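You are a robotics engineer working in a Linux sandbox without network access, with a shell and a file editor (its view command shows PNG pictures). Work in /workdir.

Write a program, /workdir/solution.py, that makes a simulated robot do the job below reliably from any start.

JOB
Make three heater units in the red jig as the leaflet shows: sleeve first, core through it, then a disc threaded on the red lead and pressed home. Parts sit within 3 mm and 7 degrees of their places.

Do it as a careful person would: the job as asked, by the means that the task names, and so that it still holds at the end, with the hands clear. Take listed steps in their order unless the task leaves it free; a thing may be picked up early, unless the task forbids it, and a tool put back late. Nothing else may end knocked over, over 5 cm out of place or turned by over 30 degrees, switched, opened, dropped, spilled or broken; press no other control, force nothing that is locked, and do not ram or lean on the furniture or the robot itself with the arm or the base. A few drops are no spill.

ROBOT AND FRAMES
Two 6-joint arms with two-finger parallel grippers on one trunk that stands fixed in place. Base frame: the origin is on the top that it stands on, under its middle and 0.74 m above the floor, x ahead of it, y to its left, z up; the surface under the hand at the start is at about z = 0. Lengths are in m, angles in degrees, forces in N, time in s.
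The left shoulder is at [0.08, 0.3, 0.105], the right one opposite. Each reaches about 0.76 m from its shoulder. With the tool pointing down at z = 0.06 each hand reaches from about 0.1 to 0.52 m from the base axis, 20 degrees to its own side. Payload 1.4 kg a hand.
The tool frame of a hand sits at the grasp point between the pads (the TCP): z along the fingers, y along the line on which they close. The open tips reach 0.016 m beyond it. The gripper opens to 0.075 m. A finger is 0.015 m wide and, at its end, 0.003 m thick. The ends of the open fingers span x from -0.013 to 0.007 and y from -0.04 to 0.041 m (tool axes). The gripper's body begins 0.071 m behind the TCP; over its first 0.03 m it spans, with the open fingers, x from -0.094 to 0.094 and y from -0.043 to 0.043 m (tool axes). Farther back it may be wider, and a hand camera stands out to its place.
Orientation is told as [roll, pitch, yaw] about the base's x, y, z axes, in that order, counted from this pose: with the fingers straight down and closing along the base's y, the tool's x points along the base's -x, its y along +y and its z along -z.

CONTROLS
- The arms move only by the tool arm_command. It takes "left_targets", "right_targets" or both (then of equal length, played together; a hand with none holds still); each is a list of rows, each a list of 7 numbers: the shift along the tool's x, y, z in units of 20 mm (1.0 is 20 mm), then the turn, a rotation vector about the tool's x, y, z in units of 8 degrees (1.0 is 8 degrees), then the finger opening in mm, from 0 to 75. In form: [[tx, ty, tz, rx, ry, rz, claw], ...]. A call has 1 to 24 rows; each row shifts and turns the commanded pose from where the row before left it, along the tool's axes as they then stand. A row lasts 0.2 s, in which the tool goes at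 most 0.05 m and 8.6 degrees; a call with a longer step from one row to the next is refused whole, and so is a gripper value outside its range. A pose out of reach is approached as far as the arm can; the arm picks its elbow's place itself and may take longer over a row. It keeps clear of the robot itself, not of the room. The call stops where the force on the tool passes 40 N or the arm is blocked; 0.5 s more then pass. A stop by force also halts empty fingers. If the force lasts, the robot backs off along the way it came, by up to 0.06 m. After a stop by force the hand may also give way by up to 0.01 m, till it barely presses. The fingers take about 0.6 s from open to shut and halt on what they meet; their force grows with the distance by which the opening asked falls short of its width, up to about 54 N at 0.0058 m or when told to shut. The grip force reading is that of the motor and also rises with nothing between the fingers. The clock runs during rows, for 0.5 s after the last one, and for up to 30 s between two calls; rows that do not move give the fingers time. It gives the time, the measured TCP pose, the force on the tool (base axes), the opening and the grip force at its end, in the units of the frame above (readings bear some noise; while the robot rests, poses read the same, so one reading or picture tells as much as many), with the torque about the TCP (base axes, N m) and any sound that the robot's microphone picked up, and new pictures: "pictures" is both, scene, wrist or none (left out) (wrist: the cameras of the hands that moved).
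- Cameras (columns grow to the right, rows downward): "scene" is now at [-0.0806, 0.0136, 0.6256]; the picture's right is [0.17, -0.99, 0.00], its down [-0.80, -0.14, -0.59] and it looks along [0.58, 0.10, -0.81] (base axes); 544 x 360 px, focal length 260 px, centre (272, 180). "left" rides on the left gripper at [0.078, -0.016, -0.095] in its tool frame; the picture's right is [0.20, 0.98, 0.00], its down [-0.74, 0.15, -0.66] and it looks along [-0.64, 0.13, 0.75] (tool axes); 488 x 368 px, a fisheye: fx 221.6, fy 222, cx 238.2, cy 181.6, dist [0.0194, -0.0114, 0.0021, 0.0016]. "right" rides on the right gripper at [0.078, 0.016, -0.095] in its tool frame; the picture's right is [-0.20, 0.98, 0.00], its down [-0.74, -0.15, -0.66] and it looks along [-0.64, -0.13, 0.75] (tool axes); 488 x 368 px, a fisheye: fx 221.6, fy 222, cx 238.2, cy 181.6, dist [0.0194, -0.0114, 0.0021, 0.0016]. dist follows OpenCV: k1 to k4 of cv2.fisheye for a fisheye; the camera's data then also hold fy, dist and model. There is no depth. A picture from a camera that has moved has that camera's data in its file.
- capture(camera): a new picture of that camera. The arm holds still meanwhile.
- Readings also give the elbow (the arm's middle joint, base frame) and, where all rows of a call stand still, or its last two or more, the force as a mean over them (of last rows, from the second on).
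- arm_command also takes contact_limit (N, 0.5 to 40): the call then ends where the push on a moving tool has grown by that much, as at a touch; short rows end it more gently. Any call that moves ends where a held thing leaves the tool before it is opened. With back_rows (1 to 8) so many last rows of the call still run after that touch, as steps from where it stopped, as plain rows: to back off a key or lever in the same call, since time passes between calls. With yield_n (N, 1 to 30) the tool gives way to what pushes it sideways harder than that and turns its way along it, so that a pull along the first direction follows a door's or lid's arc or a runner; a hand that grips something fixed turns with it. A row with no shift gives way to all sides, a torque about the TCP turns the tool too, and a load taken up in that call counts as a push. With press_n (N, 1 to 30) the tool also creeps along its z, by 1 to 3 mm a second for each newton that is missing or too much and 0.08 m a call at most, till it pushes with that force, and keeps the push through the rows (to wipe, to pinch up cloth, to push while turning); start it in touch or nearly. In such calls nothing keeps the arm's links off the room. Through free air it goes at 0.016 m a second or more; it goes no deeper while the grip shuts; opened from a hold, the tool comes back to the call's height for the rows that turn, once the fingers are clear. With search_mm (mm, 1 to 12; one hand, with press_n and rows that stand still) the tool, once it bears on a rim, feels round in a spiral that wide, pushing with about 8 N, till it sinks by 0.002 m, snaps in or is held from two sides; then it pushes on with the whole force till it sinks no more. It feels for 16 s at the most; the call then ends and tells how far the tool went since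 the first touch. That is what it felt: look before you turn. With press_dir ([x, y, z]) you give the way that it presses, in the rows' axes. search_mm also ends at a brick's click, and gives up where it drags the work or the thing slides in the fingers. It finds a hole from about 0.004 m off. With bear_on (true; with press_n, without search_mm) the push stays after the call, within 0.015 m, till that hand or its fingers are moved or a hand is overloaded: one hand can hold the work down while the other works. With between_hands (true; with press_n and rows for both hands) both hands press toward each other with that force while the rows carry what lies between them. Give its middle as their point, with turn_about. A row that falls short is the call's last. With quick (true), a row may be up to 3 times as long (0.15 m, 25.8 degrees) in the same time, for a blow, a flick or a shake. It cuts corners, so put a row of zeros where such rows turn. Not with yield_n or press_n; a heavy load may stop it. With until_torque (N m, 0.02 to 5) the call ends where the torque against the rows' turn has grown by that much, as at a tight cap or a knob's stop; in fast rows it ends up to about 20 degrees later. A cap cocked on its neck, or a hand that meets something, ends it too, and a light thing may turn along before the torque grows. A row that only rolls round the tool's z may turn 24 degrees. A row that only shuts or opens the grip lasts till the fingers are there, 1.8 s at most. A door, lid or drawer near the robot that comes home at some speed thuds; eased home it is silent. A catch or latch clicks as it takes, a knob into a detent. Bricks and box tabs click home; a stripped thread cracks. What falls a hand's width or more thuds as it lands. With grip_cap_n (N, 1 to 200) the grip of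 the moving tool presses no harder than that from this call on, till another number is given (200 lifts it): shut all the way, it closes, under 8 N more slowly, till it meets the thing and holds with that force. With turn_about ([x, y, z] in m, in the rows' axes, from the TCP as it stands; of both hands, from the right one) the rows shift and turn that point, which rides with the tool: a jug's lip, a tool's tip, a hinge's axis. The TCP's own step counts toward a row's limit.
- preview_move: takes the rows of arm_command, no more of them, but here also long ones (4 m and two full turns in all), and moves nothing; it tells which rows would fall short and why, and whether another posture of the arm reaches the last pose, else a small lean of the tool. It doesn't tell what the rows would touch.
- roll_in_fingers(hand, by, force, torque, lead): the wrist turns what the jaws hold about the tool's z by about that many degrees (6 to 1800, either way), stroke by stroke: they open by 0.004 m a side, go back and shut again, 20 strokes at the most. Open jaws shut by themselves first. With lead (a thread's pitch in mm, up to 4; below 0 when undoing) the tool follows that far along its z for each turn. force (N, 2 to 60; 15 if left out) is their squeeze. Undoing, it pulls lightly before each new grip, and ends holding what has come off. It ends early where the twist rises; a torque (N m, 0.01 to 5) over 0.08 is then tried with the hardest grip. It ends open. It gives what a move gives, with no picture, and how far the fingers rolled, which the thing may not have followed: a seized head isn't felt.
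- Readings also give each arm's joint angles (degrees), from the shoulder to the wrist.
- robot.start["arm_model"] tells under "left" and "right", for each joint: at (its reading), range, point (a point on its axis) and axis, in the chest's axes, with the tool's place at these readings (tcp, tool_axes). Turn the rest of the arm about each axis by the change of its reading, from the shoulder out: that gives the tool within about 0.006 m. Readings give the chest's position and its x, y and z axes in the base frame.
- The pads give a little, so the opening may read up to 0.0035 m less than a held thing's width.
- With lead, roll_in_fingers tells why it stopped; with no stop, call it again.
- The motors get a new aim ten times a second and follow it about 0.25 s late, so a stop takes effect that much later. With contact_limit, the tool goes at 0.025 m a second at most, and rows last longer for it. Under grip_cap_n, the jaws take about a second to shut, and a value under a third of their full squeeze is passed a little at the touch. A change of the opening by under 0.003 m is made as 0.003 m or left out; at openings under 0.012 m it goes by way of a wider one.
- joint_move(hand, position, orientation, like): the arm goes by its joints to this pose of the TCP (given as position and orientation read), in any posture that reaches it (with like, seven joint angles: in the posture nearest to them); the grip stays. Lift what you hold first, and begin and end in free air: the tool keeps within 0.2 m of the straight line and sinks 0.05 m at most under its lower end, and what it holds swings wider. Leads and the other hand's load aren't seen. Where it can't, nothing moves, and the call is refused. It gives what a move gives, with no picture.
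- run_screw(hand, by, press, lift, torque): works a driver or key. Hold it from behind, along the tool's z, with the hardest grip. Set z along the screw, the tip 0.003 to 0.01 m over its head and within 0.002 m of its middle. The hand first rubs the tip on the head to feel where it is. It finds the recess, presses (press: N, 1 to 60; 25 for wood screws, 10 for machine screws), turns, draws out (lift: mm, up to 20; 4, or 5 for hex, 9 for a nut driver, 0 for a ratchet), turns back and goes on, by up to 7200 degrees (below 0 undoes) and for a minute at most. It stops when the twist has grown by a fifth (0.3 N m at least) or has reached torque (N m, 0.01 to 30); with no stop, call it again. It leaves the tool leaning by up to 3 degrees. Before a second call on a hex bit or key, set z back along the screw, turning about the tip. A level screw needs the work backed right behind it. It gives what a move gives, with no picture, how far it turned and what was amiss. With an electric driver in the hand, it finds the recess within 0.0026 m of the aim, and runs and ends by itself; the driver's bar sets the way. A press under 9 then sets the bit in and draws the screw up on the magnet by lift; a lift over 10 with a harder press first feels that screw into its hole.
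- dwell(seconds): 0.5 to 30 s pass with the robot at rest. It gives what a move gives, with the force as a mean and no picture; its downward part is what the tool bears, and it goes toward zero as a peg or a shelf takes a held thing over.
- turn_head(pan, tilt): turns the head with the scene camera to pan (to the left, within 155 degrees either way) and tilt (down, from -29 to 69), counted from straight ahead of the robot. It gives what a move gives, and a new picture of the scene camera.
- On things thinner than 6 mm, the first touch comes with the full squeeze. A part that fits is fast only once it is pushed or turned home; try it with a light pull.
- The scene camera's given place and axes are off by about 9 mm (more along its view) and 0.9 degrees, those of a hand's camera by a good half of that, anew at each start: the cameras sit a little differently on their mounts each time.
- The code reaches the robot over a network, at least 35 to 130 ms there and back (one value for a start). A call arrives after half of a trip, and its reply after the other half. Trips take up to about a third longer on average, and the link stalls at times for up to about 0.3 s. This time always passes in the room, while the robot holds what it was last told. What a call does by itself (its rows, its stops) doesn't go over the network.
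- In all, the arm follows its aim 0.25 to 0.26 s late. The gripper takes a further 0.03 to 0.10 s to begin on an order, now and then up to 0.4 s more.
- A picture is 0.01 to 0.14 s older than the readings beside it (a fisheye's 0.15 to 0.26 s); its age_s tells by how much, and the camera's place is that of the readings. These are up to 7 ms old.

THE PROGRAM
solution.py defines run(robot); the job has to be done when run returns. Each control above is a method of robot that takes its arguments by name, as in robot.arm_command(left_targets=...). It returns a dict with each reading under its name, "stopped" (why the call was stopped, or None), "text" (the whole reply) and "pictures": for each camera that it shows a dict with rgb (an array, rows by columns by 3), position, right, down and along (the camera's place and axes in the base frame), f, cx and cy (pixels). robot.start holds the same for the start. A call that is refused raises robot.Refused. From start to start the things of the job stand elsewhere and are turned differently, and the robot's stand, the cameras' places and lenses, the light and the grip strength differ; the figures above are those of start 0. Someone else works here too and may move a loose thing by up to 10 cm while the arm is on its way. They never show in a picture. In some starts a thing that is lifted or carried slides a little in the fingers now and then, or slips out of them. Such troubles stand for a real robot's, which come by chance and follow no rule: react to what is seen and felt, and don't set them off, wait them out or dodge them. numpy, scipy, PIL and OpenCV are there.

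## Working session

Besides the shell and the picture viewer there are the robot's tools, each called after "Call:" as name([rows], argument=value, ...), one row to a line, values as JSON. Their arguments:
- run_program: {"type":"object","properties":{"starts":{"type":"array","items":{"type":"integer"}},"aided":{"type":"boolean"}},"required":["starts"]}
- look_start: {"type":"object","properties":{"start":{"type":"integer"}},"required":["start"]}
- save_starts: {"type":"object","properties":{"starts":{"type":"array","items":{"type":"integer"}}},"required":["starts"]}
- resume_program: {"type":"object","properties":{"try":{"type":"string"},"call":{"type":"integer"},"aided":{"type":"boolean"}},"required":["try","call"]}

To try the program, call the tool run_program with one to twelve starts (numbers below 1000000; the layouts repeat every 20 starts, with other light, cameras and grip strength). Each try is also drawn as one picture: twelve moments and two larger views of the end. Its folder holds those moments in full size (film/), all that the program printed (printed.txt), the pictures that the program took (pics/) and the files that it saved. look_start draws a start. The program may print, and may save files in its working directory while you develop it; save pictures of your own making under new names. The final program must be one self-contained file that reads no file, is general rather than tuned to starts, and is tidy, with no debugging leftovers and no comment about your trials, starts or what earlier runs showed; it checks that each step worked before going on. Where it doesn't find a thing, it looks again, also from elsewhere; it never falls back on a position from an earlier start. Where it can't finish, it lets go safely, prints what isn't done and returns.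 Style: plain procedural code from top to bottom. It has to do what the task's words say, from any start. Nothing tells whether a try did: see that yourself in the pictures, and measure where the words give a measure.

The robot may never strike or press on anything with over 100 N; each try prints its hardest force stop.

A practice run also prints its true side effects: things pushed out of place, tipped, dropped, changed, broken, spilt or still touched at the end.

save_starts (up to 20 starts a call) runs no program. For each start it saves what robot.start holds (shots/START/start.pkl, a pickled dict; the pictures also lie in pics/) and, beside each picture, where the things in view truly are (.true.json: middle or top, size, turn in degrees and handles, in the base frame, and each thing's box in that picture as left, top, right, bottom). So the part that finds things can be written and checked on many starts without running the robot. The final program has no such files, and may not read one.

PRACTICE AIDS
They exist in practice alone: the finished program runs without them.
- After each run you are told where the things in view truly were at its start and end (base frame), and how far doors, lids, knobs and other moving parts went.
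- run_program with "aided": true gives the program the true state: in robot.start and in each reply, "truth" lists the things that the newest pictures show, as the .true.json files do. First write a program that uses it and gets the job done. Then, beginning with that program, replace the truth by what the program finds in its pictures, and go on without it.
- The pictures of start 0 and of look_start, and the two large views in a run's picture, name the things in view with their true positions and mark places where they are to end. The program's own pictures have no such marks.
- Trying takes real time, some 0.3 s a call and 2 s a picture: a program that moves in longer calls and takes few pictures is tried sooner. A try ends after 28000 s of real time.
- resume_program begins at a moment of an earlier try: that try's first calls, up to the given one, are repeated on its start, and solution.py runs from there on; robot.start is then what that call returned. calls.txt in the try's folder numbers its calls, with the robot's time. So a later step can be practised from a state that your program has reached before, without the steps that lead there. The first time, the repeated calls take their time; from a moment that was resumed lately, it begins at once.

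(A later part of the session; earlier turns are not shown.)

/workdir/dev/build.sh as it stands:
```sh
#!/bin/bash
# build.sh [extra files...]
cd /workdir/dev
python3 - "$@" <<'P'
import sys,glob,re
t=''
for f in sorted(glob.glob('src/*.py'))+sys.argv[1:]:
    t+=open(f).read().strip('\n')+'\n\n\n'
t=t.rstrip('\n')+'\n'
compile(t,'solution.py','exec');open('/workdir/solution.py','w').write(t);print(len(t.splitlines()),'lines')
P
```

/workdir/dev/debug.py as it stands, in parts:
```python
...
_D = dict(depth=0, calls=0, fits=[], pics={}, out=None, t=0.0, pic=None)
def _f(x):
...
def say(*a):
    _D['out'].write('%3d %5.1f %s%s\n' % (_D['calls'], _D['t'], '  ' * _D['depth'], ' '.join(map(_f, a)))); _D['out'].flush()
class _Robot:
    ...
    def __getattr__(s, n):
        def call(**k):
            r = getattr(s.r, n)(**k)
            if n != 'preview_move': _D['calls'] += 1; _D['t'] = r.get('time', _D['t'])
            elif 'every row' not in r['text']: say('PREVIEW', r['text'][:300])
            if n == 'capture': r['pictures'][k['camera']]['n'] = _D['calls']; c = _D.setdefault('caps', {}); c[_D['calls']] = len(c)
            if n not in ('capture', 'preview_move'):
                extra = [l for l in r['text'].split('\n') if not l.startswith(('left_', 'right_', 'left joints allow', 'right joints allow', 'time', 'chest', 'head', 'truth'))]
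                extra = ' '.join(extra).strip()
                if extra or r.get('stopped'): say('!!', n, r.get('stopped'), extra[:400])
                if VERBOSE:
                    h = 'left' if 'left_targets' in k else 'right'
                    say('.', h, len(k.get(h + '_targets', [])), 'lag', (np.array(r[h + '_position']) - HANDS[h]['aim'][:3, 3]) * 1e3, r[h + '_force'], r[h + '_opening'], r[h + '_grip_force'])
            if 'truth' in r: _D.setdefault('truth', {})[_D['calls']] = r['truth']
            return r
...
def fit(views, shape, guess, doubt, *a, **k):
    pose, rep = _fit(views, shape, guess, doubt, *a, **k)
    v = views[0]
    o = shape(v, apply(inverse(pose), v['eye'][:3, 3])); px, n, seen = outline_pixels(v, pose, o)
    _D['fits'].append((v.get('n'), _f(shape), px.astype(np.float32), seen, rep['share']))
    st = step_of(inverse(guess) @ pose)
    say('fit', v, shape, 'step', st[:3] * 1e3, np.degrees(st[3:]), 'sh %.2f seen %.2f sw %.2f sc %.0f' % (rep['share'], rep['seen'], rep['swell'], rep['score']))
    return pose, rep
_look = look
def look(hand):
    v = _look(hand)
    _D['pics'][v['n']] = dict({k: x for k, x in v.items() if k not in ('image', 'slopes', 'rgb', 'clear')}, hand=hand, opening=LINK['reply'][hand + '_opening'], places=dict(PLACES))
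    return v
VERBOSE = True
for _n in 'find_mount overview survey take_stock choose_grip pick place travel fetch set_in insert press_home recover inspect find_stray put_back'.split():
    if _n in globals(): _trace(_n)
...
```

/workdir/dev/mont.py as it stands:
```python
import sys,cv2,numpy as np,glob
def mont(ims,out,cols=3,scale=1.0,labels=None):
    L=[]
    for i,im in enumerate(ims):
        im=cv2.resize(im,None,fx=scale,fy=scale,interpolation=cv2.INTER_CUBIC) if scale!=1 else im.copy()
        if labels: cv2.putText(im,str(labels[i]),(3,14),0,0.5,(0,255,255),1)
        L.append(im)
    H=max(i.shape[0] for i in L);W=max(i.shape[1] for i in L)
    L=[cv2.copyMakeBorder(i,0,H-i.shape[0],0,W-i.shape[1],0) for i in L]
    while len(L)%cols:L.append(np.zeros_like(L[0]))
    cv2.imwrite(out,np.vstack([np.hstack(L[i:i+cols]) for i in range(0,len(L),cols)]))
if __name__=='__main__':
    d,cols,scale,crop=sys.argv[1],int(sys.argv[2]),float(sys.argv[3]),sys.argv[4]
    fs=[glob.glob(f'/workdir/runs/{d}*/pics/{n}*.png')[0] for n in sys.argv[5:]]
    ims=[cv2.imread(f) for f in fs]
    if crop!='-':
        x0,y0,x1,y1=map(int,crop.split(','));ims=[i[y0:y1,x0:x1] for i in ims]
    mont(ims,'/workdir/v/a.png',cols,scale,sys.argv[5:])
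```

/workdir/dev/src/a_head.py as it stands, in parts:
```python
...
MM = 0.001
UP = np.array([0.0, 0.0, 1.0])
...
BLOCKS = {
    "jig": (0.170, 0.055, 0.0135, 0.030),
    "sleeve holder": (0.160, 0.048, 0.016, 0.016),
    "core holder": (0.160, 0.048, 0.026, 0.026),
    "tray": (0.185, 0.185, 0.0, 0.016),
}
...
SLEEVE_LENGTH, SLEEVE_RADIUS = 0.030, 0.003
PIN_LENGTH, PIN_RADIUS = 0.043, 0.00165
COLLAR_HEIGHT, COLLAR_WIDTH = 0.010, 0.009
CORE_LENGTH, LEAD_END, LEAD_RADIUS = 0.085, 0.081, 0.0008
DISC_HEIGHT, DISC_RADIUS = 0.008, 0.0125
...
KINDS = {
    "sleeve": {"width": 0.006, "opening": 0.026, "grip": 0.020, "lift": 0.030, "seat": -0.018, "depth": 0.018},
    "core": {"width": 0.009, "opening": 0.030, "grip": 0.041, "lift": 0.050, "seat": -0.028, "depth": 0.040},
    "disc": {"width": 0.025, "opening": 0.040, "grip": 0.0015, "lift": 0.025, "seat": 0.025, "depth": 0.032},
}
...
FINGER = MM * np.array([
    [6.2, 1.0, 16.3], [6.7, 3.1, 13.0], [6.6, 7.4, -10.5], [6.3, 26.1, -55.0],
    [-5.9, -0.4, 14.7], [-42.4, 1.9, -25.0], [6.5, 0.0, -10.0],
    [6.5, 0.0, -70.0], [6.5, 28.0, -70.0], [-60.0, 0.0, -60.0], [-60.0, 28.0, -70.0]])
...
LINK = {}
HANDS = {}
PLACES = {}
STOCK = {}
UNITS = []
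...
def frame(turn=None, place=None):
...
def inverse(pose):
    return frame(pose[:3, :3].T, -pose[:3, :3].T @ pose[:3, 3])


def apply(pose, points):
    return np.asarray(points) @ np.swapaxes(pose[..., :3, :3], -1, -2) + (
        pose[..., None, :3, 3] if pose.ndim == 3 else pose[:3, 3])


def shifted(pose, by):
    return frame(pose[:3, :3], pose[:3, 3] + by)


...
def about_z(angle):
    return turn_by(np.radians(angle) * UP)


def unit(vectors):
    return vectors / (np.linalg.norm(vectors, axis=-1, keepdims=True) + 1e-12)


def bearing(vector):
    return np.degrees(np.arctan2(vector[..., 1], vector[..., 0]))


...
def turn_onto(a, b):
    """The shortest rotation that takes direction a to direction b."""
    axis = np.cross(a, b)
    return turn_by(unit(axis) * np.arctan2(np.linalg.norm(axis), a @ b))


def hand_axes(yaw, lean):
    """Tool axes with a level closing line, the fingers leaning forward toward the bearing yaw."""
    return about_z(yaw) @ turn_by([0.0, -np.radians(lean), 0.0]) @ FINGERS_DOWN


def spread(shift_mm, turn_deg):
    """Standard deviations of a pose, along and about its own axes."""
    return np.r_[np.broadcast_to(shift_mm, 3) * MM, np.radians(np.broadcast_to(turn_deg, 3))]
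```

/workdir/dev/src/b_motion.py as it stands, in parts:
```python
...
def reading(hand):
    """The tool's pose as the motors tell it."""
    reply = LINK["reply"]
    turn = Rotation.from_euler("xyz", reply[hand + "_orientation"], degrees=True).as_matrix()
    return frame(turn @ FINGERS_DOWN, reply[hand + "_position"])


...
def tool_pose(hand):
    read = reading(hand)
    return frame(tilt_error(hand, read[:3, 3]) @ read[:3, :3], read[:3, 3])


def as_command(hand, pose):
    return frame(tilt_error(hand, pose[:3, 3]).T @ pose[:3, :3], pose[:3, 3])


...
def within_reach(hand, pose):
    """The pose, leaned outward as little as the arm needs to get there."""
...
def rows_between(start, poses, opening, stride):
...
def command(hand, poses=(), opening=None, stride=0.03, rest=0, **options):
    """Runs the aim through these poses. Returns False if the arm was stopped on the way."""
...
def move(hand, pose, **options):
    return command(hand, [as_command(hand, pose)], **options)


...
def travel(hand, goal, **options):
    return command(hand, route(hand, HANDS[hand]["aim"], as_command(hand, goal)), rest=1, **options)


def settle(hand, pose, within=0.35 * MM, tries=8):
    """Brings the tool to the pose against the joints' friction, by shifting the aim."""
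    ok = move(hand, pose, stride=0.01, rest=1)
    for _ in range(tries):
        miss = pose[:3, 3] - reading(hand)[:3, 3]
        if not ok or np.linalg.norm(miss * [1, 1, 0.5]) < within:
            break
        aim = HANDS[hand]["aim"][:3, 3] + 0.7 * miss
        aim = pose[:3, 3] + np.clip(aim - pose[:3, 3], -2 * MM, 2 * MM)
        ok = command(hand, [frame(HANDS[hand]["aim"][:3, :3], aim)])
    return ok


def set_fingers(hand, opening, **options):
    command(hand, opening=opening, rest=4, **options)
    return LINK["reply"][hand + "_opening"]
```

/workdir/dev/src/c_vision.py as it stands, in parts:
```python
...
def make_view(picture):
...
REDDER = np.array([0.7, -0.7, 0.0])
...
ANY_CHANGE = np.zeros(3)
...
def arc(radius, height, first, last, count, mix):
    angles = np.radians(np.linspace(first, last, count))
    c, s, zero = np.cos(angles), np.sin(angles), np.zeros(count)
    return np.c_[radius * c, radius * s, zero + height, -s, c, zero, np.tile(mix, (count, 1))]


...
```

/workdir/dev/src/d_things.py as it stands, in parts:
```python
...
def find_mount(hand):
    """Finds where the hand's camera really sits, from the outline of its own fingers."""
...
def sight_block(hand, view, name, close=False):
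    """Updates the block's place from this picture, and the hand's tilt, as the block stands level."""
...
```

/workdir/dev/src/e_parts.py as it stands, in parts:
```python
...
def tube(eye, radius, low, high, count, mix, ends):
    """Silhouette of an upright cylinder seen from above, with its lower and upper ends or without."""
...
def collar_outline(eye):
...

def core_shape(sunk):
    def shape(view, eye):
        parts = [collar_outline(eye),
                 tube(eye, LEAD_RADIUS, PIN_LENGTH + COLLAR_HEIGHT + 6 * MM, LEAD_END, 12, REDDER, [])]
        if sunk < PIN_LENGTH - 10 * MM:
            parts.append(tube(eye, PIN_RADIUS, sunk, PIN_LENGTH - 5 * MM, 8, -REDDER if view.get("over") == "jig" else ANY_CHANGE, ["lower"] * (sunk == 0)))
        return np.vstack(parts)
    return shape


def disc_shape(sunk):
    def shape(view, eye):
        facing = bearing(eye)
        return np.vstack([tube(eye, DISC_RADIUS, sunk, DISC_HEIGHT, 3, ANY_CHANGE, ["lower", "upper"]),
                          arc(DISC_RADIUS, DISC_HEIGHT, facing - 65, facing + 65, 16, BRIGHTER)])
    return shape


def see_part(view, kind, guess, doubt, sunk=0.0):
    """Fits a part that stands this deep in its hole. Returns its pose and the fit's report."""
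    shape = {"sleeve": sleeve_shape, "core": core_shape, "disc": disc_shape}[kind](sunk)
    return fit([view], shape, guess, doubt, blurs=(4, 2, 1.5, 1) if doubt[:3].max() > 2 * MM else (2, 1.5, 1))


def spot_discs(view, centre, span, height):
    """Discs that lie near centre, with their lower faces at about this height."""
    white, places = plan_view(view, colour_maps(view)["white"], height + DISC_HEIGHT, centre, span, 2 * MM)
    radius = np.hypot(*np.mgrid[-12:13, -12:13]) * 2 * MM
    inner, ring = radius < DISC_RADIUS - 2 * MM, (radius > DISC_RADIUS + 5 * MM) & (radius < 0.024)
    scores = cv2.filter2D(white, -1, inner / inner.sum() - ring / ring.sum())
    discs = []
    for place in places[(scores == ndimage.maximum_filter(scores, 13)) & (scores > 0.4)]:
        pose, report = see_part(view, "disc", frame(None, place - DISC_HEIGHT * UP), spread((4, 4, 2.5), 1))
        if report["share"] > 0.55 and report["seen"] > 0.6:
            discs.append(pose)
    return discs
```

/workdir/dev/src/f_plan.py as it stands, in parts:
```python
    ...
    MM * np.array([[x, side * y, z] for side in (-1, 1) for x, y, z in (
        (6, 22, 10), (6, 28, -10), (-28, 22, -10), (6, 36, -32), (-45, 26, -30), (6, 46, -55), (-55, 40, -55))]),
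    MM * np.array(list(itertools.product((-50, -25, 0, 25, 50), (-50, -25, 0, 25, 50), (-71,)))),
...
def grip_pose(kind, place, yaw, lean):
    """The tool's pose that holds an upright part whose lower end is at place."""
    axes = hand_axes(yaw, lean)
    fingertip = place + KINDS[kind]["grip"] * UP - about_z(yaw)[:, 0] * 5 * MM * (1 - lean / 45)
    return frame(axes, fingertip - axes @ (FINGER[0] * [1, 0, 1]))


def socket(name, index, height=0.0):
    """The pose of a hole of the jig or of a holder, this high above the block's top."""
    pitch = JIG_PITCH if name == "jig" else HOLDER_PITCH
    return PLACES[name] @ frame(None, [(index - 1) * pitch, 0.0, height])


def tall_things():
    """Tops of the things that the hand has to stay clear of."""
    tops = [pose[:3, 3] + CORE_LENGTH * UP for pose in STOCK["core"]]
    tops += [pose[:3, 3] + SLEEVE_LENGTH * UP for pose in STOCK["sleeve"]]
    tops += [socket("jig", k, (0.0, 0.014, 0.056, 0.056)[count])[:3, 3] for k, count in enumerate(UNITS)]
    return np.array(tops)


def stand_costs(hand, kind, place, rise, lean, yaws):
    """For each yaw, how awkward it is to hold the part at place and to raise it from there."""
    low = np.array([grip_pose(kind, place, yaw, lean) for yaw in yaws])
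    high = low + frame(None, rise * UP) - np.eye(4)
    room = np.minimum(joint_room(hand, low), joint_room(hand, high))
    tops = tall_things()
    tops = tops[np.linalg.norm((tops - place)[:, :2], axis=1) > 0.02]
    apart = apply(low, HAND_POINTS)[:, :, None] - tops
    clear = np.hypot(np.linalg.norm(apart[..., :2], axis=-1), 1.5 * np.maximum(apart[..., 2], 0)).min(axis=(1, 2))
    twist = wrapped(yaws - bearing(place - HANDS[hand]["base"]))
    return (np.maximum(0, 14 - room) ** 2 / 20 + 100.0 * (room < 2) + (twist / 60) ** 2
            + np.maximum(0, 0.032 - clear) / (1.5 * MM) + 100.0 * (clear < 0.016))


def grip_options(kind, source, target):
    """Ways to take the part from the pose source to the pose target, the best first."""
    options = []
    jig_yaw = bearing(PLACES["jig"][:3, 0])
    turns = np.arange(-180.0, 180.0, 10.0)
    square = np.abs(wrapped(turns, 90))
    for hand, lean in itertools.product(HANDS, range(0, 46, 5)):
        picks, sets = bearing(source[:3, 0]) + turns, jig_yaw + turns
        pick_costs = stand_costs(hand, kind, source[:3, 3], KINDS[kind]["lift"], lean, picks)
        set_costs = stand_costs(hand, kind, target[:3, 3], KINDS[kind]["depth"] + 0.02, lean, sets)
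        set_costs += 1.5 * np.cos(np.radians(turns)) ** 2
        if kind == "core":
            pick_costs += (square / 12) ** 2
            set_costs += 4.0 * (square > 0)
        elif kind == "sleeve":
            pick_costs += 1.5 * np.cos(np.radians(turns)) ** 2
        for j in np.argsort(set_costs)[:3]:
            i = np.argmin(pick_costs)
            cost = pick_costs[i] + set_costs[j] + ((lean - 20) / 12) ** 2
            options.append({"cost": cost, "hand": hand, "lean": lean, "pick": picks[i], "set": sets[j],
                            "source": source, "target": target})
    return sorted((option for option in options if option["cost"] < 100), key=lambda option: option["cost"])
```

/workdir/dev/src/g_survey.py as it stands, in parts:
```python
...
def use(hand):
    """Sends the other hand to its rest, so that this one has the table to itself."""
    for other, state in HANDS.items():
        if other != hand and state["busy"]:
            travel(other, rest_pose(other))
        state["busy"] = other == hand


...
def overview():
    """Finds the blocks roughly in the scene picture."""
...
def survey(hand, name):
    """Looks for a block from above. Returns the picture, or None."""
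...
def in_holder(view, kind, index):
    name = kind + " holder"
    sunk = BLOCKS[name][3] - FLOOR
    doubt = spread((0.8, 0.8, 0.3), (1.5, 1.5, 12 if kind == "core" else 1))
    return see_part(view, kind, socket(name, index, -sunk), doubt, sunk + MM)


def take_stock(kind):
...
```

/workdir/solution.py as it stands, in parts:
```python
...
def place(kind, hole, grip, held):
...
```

View /workdir/v/a.png

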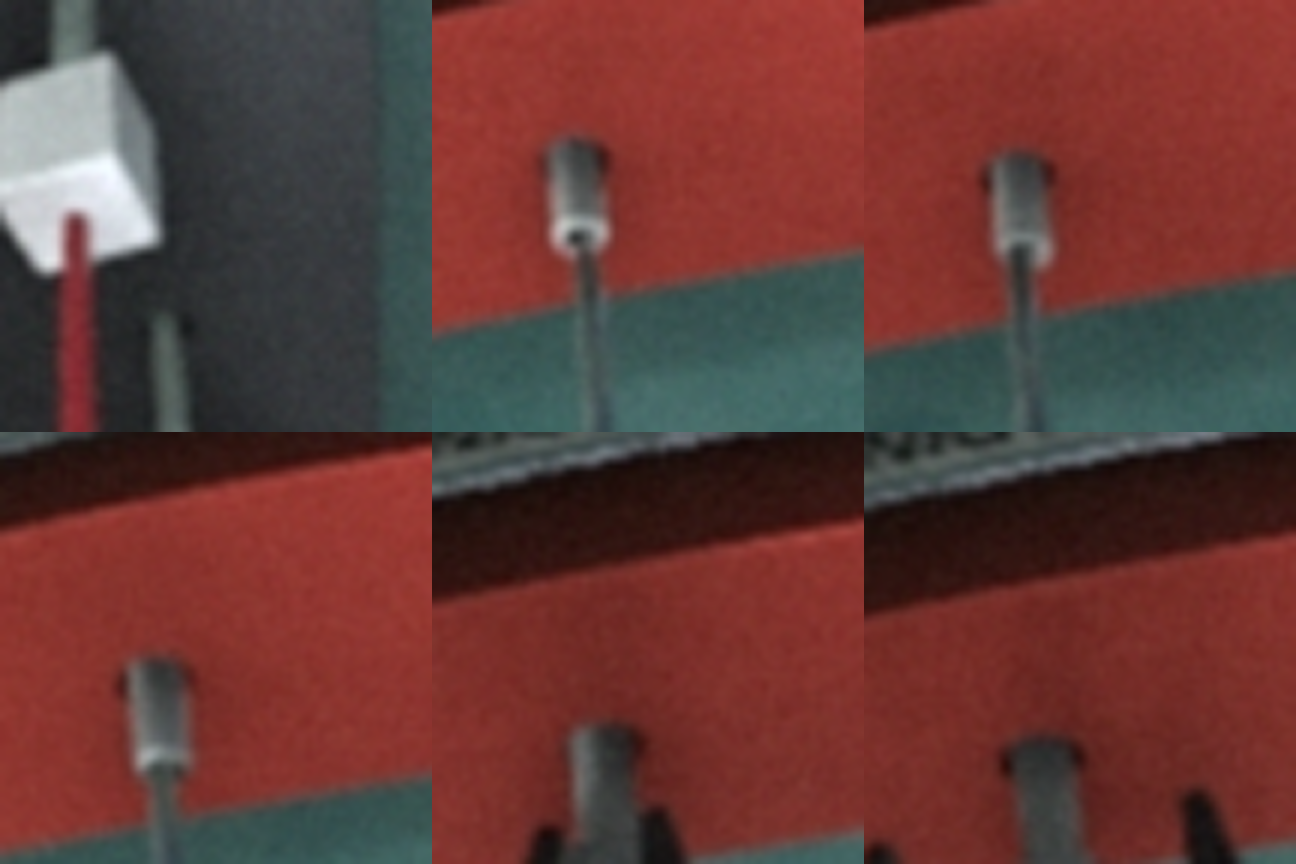

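```bash
cd /workdir/dev
python3 - <<'E'
s=open('src/a_head.py').read()
s=s.replace('"jig": (0.170, 0.055, 0.0135, 0.030)','"jig": (0.170, 0.055, 0.0135, 0.032)').replace('"tray": (0.185, 0.185','"tray": (0.170, 0.200')
s=s.replace('"seat": -0.018, "depth": 0.018','"seat": -0.016, "depth": 0.016').replace('"seat": -0.028, "depth": 0.040','"seat": -0.029, "depth": 0.043').replace('"seat": 0.025, "depth": 0.032','"seat": 0.024, "depth": 0.032').replace('"grip": 0.0015','"grip": 0.0012')
open('src/a_head.py','w').write(s)

s=open('src/b_motion.py').read()
s=s.replace('within=0.35 * MM, tries=8','within=0.5 * MM, tries=5')
s+='''

def lower(hand, depth, step=3 * MM):
    """Lowers the tool by this much, step by step. Returns True if something held it up on the way."""
    count = int(np.ceil(depth / step))
    for _ in range(count):
        before = reading(hand)[2, 3]
        if not command(hand, [shifted(HANDS[hand]["aim"], -depth / count * UP)]):
            return True
        height = reading(hand)[2, 3]
        if height - HANDS[hand]["aim"][2, 3] > 2.4 * MM and before - height < 0.55 * depth / count:
            return True
    return False


def rise(hand, height):
    """Raises the tool straight up from where it really is."""
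    start = frame(HANDS[hand]["aim"][:3, :3], reading(hand)[:3, 3])
    poses = [within_reach(hand, shifted(start, t * height * UP)) for t in (0.0, 0.25, 0.5, 0.75, 1.0)]
    return command(hand, poses, stride=0.008)
'''
open('src/b_motion.py','w').write(s)

s=open('src/e_parts.py').read()
a=s.index('def core_shape');b=s.index('def disc_shape')
s=s[:a]+'''def core_shape(sunk):
    def shape(view, eye):
        mix = -REDDER if view.get("over") == "jig" else ANY_CHANGE
        parts = [collar_outline(eye),
                 tube(eye, LEAD_RADIUS, PIN_LENGTH + COLLAR_HEIGHT + 6 * MM, LEAD_END, 12, REDDER, [])]
        if sunk < PIN_LENGTH - 10 * MM:
            parts.append(tube(eye, PIN_RADIUS, max(sunk, 4 * MM), PIN_LENGTH - 5 * MM, 10, mix, []))
        if sunk == 0:
            parts.append(arc(0.8 * MM, 1.2 * MM, bearing(eye) - 50, bearing(eye) + 50, 5, mix))
        return np.vstack(parts)
    return shape


'''+s[b:]
a=s.index('def see_part');b=s.index('def spot_discs')
s=s[:a]+'''def see_part(view, kind, guess, doubt, sunk=0.0, pivot=0.0):
    """Fits a part that stands this deep in its hole and may tip about a point this high on it."""
    shape = {"sleeve": sleeve_shape, "core": core_shape, "disc": disc_shape}[kind](sunk)
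    raised = lambda view, eye: shape(view, eye + pivot * UP) - np.r_[pivot * UP, np.zeros(6)]
    blurs = (4, 2, 1.5, 1) if doubt[:3].max() > 2 * MM else (2, 1.5, 1)
    pose, report = fit([view], raised, guess @ frame(None, pivot * UP), doubt, blurs=blurs)
    return pose @ frame(None, -pivot * UP), report


'''+s[b:]
s=s.replace('''        pose, report = see_part(view, "disc", frame(None, place - DISC_HEIGHT * UP), spread((4, 4, 2.5), 1))
        if report["share"] > 0.55 and report["seen"] > 0.6:
''','''        pose, report = see_part(view, "disc", frame(None, place - DISC_HEIGHT * UP), spread((4, 4, 2.5), 1))
        known = any(np.linalg.norm((pose - disc)[:3, 3]) < 0.015 for disc in discs)
        if report["share"] > 0.5 and report["seen"] > 0.6 and not known:
''')
open('src/e_parts.py','w').write(s)

s=open('src/f_plan.py').read()
s=s.replace('''        if kind == "core":
            pick_costs += (square / 12) ** 2
            set_costs += 4.0 * (square > 0)
        elif kind == "sleeve":
            pick_costs += 1.5 * np.cos(np.radians(turns)) ** 2
''','''        if kind != "disc":
            pick_costs += 2.5 * np.cos(np.radians(picks - bearing(PLACES[kind + " holder"][:3, 0]))) ** 2
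        if kind == "core":
            pick_costs += (square / 15) ** 2
            set_costs += 4.0 * (square > 0)
''').replace("(0.0, 0.014, 0.056, 0.056)","(0.0, 0.014, 0.056, 0.056)")
s=s.replace('''    tops = tall_things()
''','''    tops = tall_things()
''').replace("(6, 22, 10), (6, 28, -10), (-28, 22, -10), (6, 36, -32), (-45, 26, -30), (6, 46, -55), (-55, 40, -55)","(6, 19, 10), (6, 24, -10), (-28, 19, -10), (6, 33, -32), (-45, 22, -30), (6, 43, -55), (-55, 36, -55)")
open('src/f_plan.py','w').write(s)
E
cat > src/h_pick.py <<'E'

# ---------------------------------------------------------------- taking a part

def can_reach(hand, poses):
    use(hand)
    rows = rows_between(HANDS[hand]["aim"], [as_command(hand, pose) for pose in poses], HANDS[hand]["opening"], 10.0)
    return "every row is in reach" in LINK["robot"].preview_move(**{hand + "_targets": rows})["text"]


def choose_grip(kind, hole):
    """The best way of bringing one of the parts in stock to this hole that the arm can really do."""
    target = socket("jig", hole, KINDS[kind]["seat"])
    options = [option for source in STOCK[kind] for option in grip_options(kind, source, target)]
    for option in sorted(options, key=lambda option: option["cost"] + 1.0 * (not HANDS[option["hand"]]["busy"])):
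        poses = []
        for end, yaw in ((option["source"], option["pick"]), (target, option["set"])):
            low = grip_pose(kind, end[:3, 3], yaw, option["lean"])
            poses += [shifted(low, 0.04 * UP), low, shifted(low, 0.04 * UP)]
        if can_reach(option["hand"], poses):
            return option
    return None


def at_grip(kind, grip, part, height=0.0):
    return grip_pose(kind, part[:3, 3] + height * UP, grip["pick"], grip["lean"])


def reach_into_holder(kind, grip):
    """Brings the open fingers round a part in its holder. Returns the part's pose, or None if it is gone."""
    hand, name, part = grip["hand"], kind + " holder", grip["source"]
    index = min(range(3), key=lambda k: np.linalg.norm((socket(name, k) - part)[:2, 3]))
    view = look(hand)
    if not sight_block(hand, view, name):
        return None
    part, report = in_holder(view, kind, index)
    if report["share"] < 0.45 or np.linalg.norm((part - grip["source"])[:2, 3]) > 0.035:
        return None
    inside = inverse(PLACES[name]) @ part
    move(hand, within_reach(hand, at_grip(kind, grip, part, KINDS[kind]["hover"])))
    for height in (0.012, 0.0, 0.0):
        settle(hand, at_grip(kind, grip, part, height), within=0.7 * MM)
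        if not sight_block(hand, look(hand), name, close=True):
            return None
        part = PLACES[name] @ inside
    return part


def reach_round_disc(kind, grip):
    """Brings the open fingers round a disc. A light touch on what it lies on tells its height."""
    hand, part = grip["hand"], grip["source"]
    discs = spot_discs(look(hand), part[:3, 3], 0.06, part[2, 3])
    discs = [disc for disc in discs if np.linalg.norm((disc - part)[:2, 3]) < 0.03]
    if not discs:
        return None
    part = discs[0]
    settle(hand, at_grip(kind, grip, part, 0.018), within=MM)
    part, report = see_part(look(hand), kind, part, spread((2, 2, 1), 0.7))
    if report["share"] < 0.5:
        return None
    settle(hand, at_grip(kind, grip, part, 0.014), within=MM)
    if not lower(hand, 0.03):
        return None
    view = look(hand)
    part = along_ray(view, part, apply(view["tool"], FINGER[0] * [1, 0, 1])[2] + 0.3 * MM)
    for doubt in (spread((3, 3, 0.05), 0.5), spread((1.5, 1.5, 0.05), 0.5)):
        part, report = see_part(view, kind, frame(None, part[:3, 3]), doubt)
        if report["share"] < 0.5:
            return None
        settle(hand, at_grip(kind, grip, part), within=0.6 * MM)
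        view = look(hand)
    return part


def along_ray(view, pose, height):
    """The pose, slid along the camera's line of sight to this height."""
    ray = pose[:3, 3] - view["eye"][:3, 3]
    return shifted(pose, ray * (height - pose[2, 3]) / ray[2])


def holding(hand, kind):
    width = KINDS[kind]["width"]
    return max(width - 4.5 * MM, 2.5 * MM) < LINK["reply"][hand + "_opening"] < width + 2 * MM


def between_pads(kind, pose):
    """A part's pose in the tool frame once the pads have centred and straightened it."""
    pinch = KINDS[kind]["grip"] + 4 * MM
    axis = unit(pose[:3, 2] * [1, 0, 1])
    turn = np.c_[np.cross([0, 1, 0], axis), [0, 1, 0], axis]
    return frame(turn, apply(pose, pinch * UP) * [1, 0, 1] - pinch * axis)


def pick(kind, grip):
    """Takes the part and lifts it. Returns its pose in the tool frame, or None."""
    hand, facts = grip["hand"], KINDS[kind]
    travel(hand, at_grip(kind, grip, grip["source"], facts["hover"]), opening=facts["opening"])
    part = (reach_round_disc if kind == "disc" else reach_into_holder)(kind, grip)
    if part is None:
        return None
    held = between_pads(kind, inverse(tool_pose(hand)) @ part)
    set_fingers(hand, 0.0)
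    if holding(hand, kind):
        rise(hand, facts["lift"])
    if not holding(hand, kind):
        set_fingers(hand, facts["opening"])
        return None
    STOCK[kind] = [pose for pose in STOCK[kind] if pose is not grip["source"]]
    return held
E
sed -i 's/"lift": 0.030,/"hover": 0.045, "lift": 0.030,/; s/"lift": 0.050,/"hover": 0.060, "lift": 0.050,/; s/"lift": 0.025,/"hover": 0.045, "lift": 0.025,/' src/a_head.py
cat > src/i_set.py <<'E'

# ---------------------------------------------------------------- fitting a part

def see_seated(view, kind, hole, slack=0.5):
    """Fits a part at its seat in the jig, with this much doubt in mm about its height."""
    seat = KINDS[kind]["seat"]
    sunk = {"sleeve": MM - seat, "core": PIN_LENGTH, "disc": 0.0}[kind]
    doubt = spread((0.5, 0.5, slack), (1.2, 1.2, 20 if kind == "core" else 1))
    return see_part(view, kind, socket("jig", hole, seat), doubt, sunk, pivot=max(0.0, -seat))


def find_mouth(view, kind, hole):
    """Where the part's lower end has to go in, in the jig's frame."""
    mouth = socket("jig", hole, KINDS[kind]["seat"] + KINDS[kind]["depth"])[:3, 3]
    if kind != "sleeve":
        below, length = ("sleeve", SLEEVE_LENGTH) if kind == "core" else ("core", CORE_LENGTH)
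        pose, report = see_seated(view, below, hole, 0.2)
        if report["share"] > 0.5:
            mouth = apply(pose, length * UP)
    return apply(inverse(PLACES["jig"]), mouth)


def over(grip, held, place):
    """The tool's pose that holds the part upright with its lower end at place."""
    axes = hand_axes(grip["set"], grip["lean"])
    turn = turn_onto(axes @ held[:3, 2], UP) @ axes
    return frame(turn, place - turn @ held[:3, 3])


def see_held(view, kind, held):
    """The part's pose in the tool frame as this picture shows it, or None."""
    pinch = KINDS[kind]["grip"] + 4 * MM
    found = [see_part(view, kind, view["tool"] @ held, doubt, pivot=pinch)
             for doubt in (spread((0.4, 0.4, 0.3), (0.7, 0.7, 1)), spread((2.5, 0.6, 3), (1, 8, 1)))]
    pose, report = max(found, key=lambda f: f[1]["score"] - 4 * (f is found[1]))
    return inverse(view["tool"]) @ pose if report["share"] > 0.35 else None


def set_in(kind, hole, grip, held):
    """Puts the held part into its place. Returns True once it has gone all the way down."""
    hand, facts = grip["hand"], KINDS[kind]
    travel(hand, over(grip, held, socket("jig", hole, facts["seat"] + facts["depth"] + 0.028)[:3, 3]))
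    view = look(hand)
    if not holding(hand, kind) or not sight_block(hand, view, "jig"):
        return False
    mouth = find_mouth(view, kind, hole)
    heading = about_z(grip["set"])
    aside = heading[:, 1] * (1 if heading[:, 1] @ (PLACES["jig"] - socket("jig", hole))[:3, 3] > 0 else -1)
    for attempt in range(6):
        spot = apply(PLACES["jig"], mouth) + 0.010 * UP + 0.013 * aside - 0.022 * heading[:, 0]
        move(hand, over(grip, held, spot), stride=0.012, rest=1)
        view = look(hand)
        sight_block(hand, view, "jig", close=True)
        seen = see_held(view, kind, held)
        say("held", held, "seen", seen, "mouth", mouth * 1e3)
        held = held if seen is None else seen
        move(hand, over(grip, held, apply(PLACES["jig"], mouth) + 0.010 * UP), stride=0.012)
        for gap in (0.005, 0.003):
            settle(hand, over(grip, held, apply(PLACES["jig"], mouth) + gap * UP))
            if gap > 0.004:
                sight_block(hand, look(hand), "jig", close=True)
        blocked = lower(hand, gap + facts["depth"] + 0.008)
        view = look(hand)
        sight_block(hand, view, "jig", close=True)
        end = apply(inverse(PLACES["jig"]) @ view["tool"], held[:3, 3])
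        say("blocked", blocked, "end-mouth", (end - mouth) * 1e3, "end", end * 1e3)
        if end[2] < facts["seat"] + 0.008:
            return True
        rise(hand, 0.02)
    return False
E
cat > x1.py <<'E'

def setup(robot):
    LINK.update(robot=robot, reply=robot.start)
    UNITS[:] = [0, 0, 0]
    STOCK.update(sleeve=[], core=[], disc=[])
    for hand, side in (("left", 1), ("right", -1)):
        mount = inverse(reading(hand)) @ make_view(robot.start["pictures"][hand])["eye"]
        HANDS[hand] = {"base": np.array([0.06, 0.3 * side, 0.0]), "aim": reading(hand), "opening": 0.075,
                       "tilt": np.eye(3), "mount": mount, "busy": False}


def run(robot):
    setup(robot)
    for hand in HANDS:
        find_mount(hand)
    overview()
    for hand in HANDS:
        survey(hand, "jig")
    for kind in ("core", "sleeve", "disc"):
        take_stock(kind)
    for kind in KINDS:
        for hole in (1,):
            grip = choose_grip(kind, hole)
            hand = grip["hand"]
            held = pick(kind, grip)
            set_in(kind, hole, grip, held)
            if kind == "disc":
                for _ in range(16):
                    ok = command(hand, [shifted(HANDS[hand]["aim"], -1.5 * MM * UP)], rest=1)
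                    view = look(hand)
                    sight_block(hand, view, "jig", True)
                    say("press", apply(inverse(PLACES["jig"]) @ view["tool"], held[:3, 3]) * 1e3, LINK["reply"][hand + "_force"])
                    if not ok: break
                move(hand, tool_pose(hand))
                rise(hand, 0.006)
                look(hand)
                lower(hand, 0.012)
            move(hand, tool_pose(hand))
            set_fingers(hand, KINDS[kind]["opening"])
            rise(hand, 0.06)
            view = look(hand)
            sight_block(hand, view, "jig", True)
            see_seated(view, kind, hole, 2)
            UNITS[hole] += 1
E
python3 - <<'E'
s=open('debug.py').read()
s=s.replace("    _D['fits'].append((v.get('n'), _f(shape),","    _D['fits'].append((v.get('n'), _f(shape),").replace("elif 'every row' not in r['text']: say('PREVIEW', r['text'][:300])","elif 'every row' not in r['text']: say('PREVIEW', r['text'][:140])")
s=s.replace("say('fit', v, shape,","say('fit', v, _D.pop('kind', None) or shape,")
s=s.replace("_look = look","_see = see_part\ndef see_part(view, kind, *a, **k):\n    _D['kind'] = kind\n    return _see(view, kind, *a, **k)\n_look = look").replace("pick place travel fetch","pick place fetch")
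open('debug.py','w').write(s)
E
cat > lg.sh <<'E'
#!/bin/bash
# lg.sh RUN : log without the motion lines and the unremarkable block fits
grep -v "^ *[0-9]* *[0-9.]* *\. " /workdir/runs/$1*/log.txt | grep -v "block_shape.* sh 0\.[6-9]" | grep -v PREVIEW | sed 's/source:.*//; s/  */ /g' | cut -c1-170
E
chmod +x lg.sh; ./build.sh x1.py debug.py
```

```text
1128 lines
```

Call:
run_program(starts=[0], aided=true)

```text
start 0: the program ran to its end; ended at 244 s after 211 calls; force stops 0; side effects: none; picture: runs/009_start0/film.png
truly, at the start (base frame, m): large sleeve middle [0.334, -0.19, 0.019], turned -123.0 degrees; large core middle [0.476, -0.094, 0.047], turned -120.0 degrees; large sleeve middle [0.306, -0.234, 0.019], turned -123.0 degrees; large core middle [0.454, -0.141, 0.047], turned -111.0 degrees; large sleeve middle [0.278, -0.278, 0.019], turned -123.0 degrees; large core middle [0.435, -0.189, 0.047], turned -102.0 degrees; large disc middle [0.296, 0.24, 0.008], turned -66.0 degrees; large disc middle [0.356, 0.204, 0.008], turned -66.0 degrees; large disc middle [0.385, 0.27, 0.008], turned -66.0 degrees; shallow disc tray middle [0.348, 0.234, 0.008], turned -64.0 degrees; sleeve holder middle [0.306, -0.234, 0.008], turned -123.0 degrees; core holder middle [0.455, -0.142, 0.013], turned -113.0 degrees; small carton middle [0.697, 0.4, 0.05], turned -86.0 degrees; leaflet middle [0.64, -0.07, 0.133], turned -95.0 degrees; small carton middle [0.707, -0.42, 0.04], turned -93.0 degrees
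truly, at the end (base frame, m): large sleeve middle [0.327, -0.02, 0.031], turned -91.0 degrees; large core middle [0.476, -0.094, 0.047], turned -120.0 degrees; large sleeve middle [0.307, -0.234, 0.019], turned -123.0 degrees; large core middle [0.454, -0.141, 0.047], turned -111.0 degrees; large sleeve middle [0.278, -0.277, 0.019], turned -123.0 degrees; large core middle [0.328, -0.019, 0.047], turned -90.0 degrees; large disc middle [0.329, -0.019, 0.061], turned -67.0 degrees; large disc middle [0.385, 0.27, 0.008], turned -66.0 degrees; core holder middle [0.455, -0.142, 0.013], turned -113.0 degrees; sleeve holder middle [0.306, -0.234, 0.008], turned -123.0 degrees; shallow disc tray middle [0.348, 0.234, 0.008], turned -64.0 degrees; leaflet middle [0.64, -0.07, 0.133], turned -95.0 degrees; small carton middle [0.707, -0.42, 0.04], turned -93.0 degrees
calls 208 time 244.3 cpu 25
```

```bash
cd /workdir/dev; ./lg.sh 009 | sed -n '/choose_grip sleeve/,$p'
```

```text
 26 62.1 > choose_grip sleeve 1
 26 62.1 < choose_grip {cost:1.397 hand:left lean:30 pick:-43.23 set:-20.76 
 26 62.1 > pick sleeve {cost:1.397 hand:left lean:30 pick:-43.23 set:-20.76 
 29 69.2 fit pic29 sleeve step [0.01 0.26 0.06] [0.2 0.61 0. ] sh 0.67 seen 1.00 sw 0.69 sc 20
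 47 85.4 < pick <13.8 0.0 33.1|y180.0 z-30.4,-0.0>
 47 85.4 > set_in sleeve 1 {cost:1.397 hand:left lean:30 pick:-43.23 set:-20.76 
 51 91.3 fit pic51 sleeve step [-0.25 -0.07 -0.22] [-0.05 0.26 0. ] sh 0.94 seen 0.53 sw 0.47 sc 18
 51 91.3 fit pic51 sleeve step [-0.5 -0.08 -0.3 ] [-0.04 -0.36 0. ] sh 0.94 seen 0.53 sw 0.43 sc 18
 51 91.3 held <13.8 0.0 33.1|y180.0 z-30.4,-0.0> seen <14.3 -0.1 33.1|y-180.0 z-30.6,0.1> mouth [0. 0. 0.]
 69 105.6 blocked True end-mouth [ -0.19 -0.28 -14.69] end [ -0.19 -0.28 -14.69]
 69 105.6 < set_in True
 73 110.5 fit pic73 sleeve step [-0.04 -0.05 -0.55] [ 0.03 -0.17 -0. ] sh 0.85 seen 1.00 sw 0.65 sc 23
 73 110.5 > choose_grip core 1
 75 117.6 < choose_grip {cost:0.9095 hand:right lean:20 pick:-9.059 set:0.7857 
 75 117.6 > pick core {cost:0.9095 hand:right lean:20 pick:-9.059 set:0.7857 
 78 123.8 fit pic78 core step [ 0.11 0.1 -0.01] [-1.52 -1.3 7.77] sh 0.77 seen 1.00 sw 0.30 sc 63
 88 134.8 < pick <16.9 0.0 56.3|y180.0 z-21.6,0.0>
 88 134.8 > set_in core 1 {cost:0.9095 hand:right lean:20 pick:-9.059 set:0.7857 
 90 138.8 fit pic90 sleeve step [ 0.03 -0.1 -0.01] [ 0.06 -0.1 -0. ] sh 0.91 seen 1.00 sw 0.59 sc 25
 92 141.2 fit pic92 core step [0.07 0.02 0.02] [ 0.29 -0.17 -0.12] sh 0.39 seen 0.38 sw -0.08 sc 13
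 92 141.2 fit pic92 core step [ 0.51 -0.08 -0.38] [ 0.35 -0.24 -0.13] sh 0.40 seen 0.37 sw -0.07 sc 13
 92 141.2 held <16.9 0.0 56.3|y180.0 z-21.6,0.0> seen <16.7 0.3 56.4|y-179.9 z-21.4,-0.3> mouth [ 0.01 -0.11 13.99]
114 158.3 blocked True end-mouth [ 0.63 0.79 -42.1 ] end [ 0.64 0.68 -28.11]
114 158.3 < set_in True
118 163.2 fit pic118 core step [0.26 0.24 1.88] [-1.02 -0.15 -2.49] sh 0.85 seen 1.00 sw 0.43 sc 53
118 163.2 > choose_grip disc 1
120 169.9 < choose_grip {cost:0.4169 hand:left lean:20 pick:-20.01 set:-20.51 
120 169.9 > pick disc {cost:0.4169 hand:left lean:20 pick:-20.01 set:-20.51 
123 176.3 fit pic123 disc step [ 2.97 0.3 -2.67] [ 0.62 -1.39 -0.02] sh 0.79 seen 1.00 sw -0.30 sc 51
123 176.3 fit pic123 disc step [ 1.03 0.32 -2.8 ] [ 0.6 -1.42 -0.01] sh 0.78 seen 1.00 sw -0.28 sc 51
123 176.3 fit pic123 disc step [ 3.71 -1.01 -3.19] [ 0.38 -0.62 -0.01] sh 0.78 seen 1.00 sw -0.30 sc 51
123 176.3 fit pic123 disc step [ 6.68 8.82 -2.22] [ 0.66 -0.77 -0.03] sh 0.76 seen 1.00 sw -0.40 sc 46
125 178.5 fit pic125 disc step [ 1.15 -0.61 -0.9 ] [-0.05 -0.41 -0.01] sh 0.72 seen 1.00 sw -0.20 sc 48
133 184.4 fit pic133 disc step [-0.64 -0.82 -0.01] [-0.07 -0.11 -0.01] sh 0.67 seen 1.00 sw -0.85 sc 43
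137 187.2 fit pic137 disc step [ 1.2 0.12 -0. ] [-0.12 -0.08 -0. ] sh 0.67 seen 1.00 sw -0.58 sc 44
142 192.4 < pick <4.1 0.0 18.5|y180.0 z-20.2,-0.0>
142 192.4 > set_in disc 1 {cost:0.4169 hand:left lean:20 pick:-20.01 set:-20.51 
144 197.1 fit pic144 core step [0.86 1.23 0.15] [-2.63 -0.51 -2.95] sh 0.75 seen 1.00 sw 0.34 sc 40
146 199.3 fit pic146 disc step [ 0.32 -0.07 0. ] [ 0.03 -0.6 -0. ] sh 0.73 seen 0.66 sw -0.98 sc 29
146 199.3 fit pic146 disc step [ 5.12 0.68 -3.55] [ 0.21 -4.62 -0. ] sh 0.85 seen 0.69 sw -0.82 sc 34
146 199.3 held <4.1 0.0 18.5|y180.0 z-20.2,-0.0> seen <0.1 0.7 23.7|y-180.0 z-15.5,-0.2> mouth [ 0.43 3.8 56.09]
166 214.5 blocked True end-mouth [ 2.32 1.04 -32.18] end [ 2.75 4.84 23.91]
166 214.5 < set_in True
168 215.8 press [ 1.68 -0.07 27.76] [1.7 -0.6 8.9]
170 217.0 press [ 1.76 0. 27.81] [-0.2 -0.1 9.4]
172 218.2 press [ 1.94 0.11 27.77] [-0.3 -0.4 10.3]
173 219.4 !! arm_command None heard: snap
174 219.4 press [ 1.51 -0.11 27.1 ] [-0.2 -0.3 13.1]
176 220.8 press [ 1.25 0.02 26.93] [0.2 1 13.7]
178 222.1 press [ 1.17 -0.09 26.98] [-0.2 0.6 18.2]
180 223.3 press [ 1.14 -0.16 27.03] [-1.4 1.8 19.7]
182 224.6 press [ 1.24 -0.05 26.96] [-3 1.9 20.9]
184 225.9 press [ 1.27 0.08 26.91] [-2.1 2.1 24.6]
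186 227.1 press [ 1.35 0.31 26.81] [-2.2 2.1 25]
188 228.3 press [ 1.37 0.37 26.87] [-2.4 2.7 25.4]
190 229.5 press [ 1.4 0.67 26.73] [-2.6 2.7 25.8]
192 230.7 press [ 1.52 0.9 26.68] [-2.4 2.1 25.5]
194 232.0 press [ 1.67 1.27 26.54] [-2.6 2.1 25.5]
196 233.3 press [ 1.71 1.47 26.51] [-3 2 27.5]
198 234.5 press [ 1.79 1.81 26.31] [-3.3 2.7 28]
208 244.3 fit pic208 disc step [-1.18 0.69 3.72] [ 0.06 -0.85 0.02] sh 0.83 seen 1.00 sw -0.33 sc 50
208 244.3 END {jig:<331.7 -14.5 28.1|y-89.0 z-0.0,0.0> tray:<350.0 234.0 16.0|y-60.0 z0.0,0.0> sleeve holder:<310.4 -229.6 14.8|y-122.4 z0.0,-0.0> core holder:<454.8 -140
```

```bash
cd /workdir/dev; python3 show.py 009 4 4 45 133 137 146 146r 92 92r 144 208; cp ../v/a.png ../v/b.png; python3 show.py 009 3 1 0 144 174 208; grep -E "^(1[23][0-9]|14[0-2]|16[0-9]) " ../runs/009*/log.txt | grep " \. " | cut -c1-100
```

```text
120 169.9   . right 1 lag [-0.   0.8 -0.6] [-0.1 -0.1 0.9] 0.03 0.1
121 175.6   . left 24 lag [ 0.08 -0.66  1.64] [0.2 0.2 0] 0.04 0.1
122 176.3   . left 1 lag [-0.12 -0.56  1.54] [-0.6 -0.6 0.2] 0.04 0
124 178.5   . left 5 lag [-0.63 -0.15  1.23] [-0.3 -0.4 2.2] 0.04 0.1
126 179.7   . left 2 lag [-1.09  0.36  1.72] [0.2 -0.1 0.6] 0.04 0.1
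127 180.5   . left 1 lag [-1.05 -0.09  1.23] [-0.2 -0.4 0] 0.04 0.1
128 181.3   . left 1 lag [-1.55  0.01  1.83] [-0.2 -0.7 1] 0.04 0
129 182.1   . left 1 lag [-0.95 -0.49  1.13] [0.8 0.4 0.2] 0.04 0
130 182.8   . left 1 lag [-1.05 -0.09  1.53] [-0.5 0.2 0.1] 0.04 0.1
131 183.6   . left 1 lag [-0.95  0.21  1.13] [0.4 0 0.3] 0.04 0
132 184.4   . left 1 lag [-0.85 -0.19  2.53] [-2.4 0.9 5.6] 0.04 0.1
134 185.6   . left 2 lag [-0.07 -0.66  0.01] [-0.8 1 -0.7] 0.04 0
135 186.5   . left 1 lag [-0.12 -1.12  0.11] [-0.9 0.4 -0.7] 0.04 0
136 187.2   . left 1 lag [ 0.03 -0.38  0.19] [0.7 -0.8 0.4] 0.04 0.1
138 188.4   . left 2 lag [-0.07 -0.88  0.11] [-0.5 -0.3 0.2] 0.04 0.1
139 189.2   . left 1 lag [-0.12 -0.8   0.19] [-0.8 0.6 0.1] 0.04 0
141 190.8   . left 4 lag [-0.02 -0.7   0.09] [-0.5 -0.4 1] 0.0219 54.1
142 192.4   . left 5 lag [-0.6 -0.1 -0.5] [0.4 -1 -0.4] 0.0219 53.9
160 210.6   . left 1 lag [0.42 0.33 1.43] [-0.1 -0.4 0.3] 0.0232 54.1
161 211.4   . left 1 lag [0.42 0.63 1.4 ] [-0.1 -0.1 -0.2] 0.0232 54.1
162 212.2   . left 1 lag [ 0.62 -0.17  1.97] [0.1 0.2 1] 0.0232 54.4
163 212.9   . left 1 lag [0.12 0.63 0.73] [0.7 -0.5 0.2] 0.0232 54.3
164 213.7   . left 1 lag [ 1.32 -1.47  2.1 ] [0.5 0.5 1.7] 0.0232 54.6
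165 214.5   . left 1 lag [ 2.42 -2.07  4.07] [1.6 0.2 6.6] 0.0232 54
167 215.8 . left 2 lag [ 3.12 -2.57  4.87] [1.7 -0.6 8.9] 0.0232 53.9
169 217.0 . left 2 lag [ 3.42 -2.37  5.97] [-0.2 -0.1 9.4] 0.0232 54.4
```

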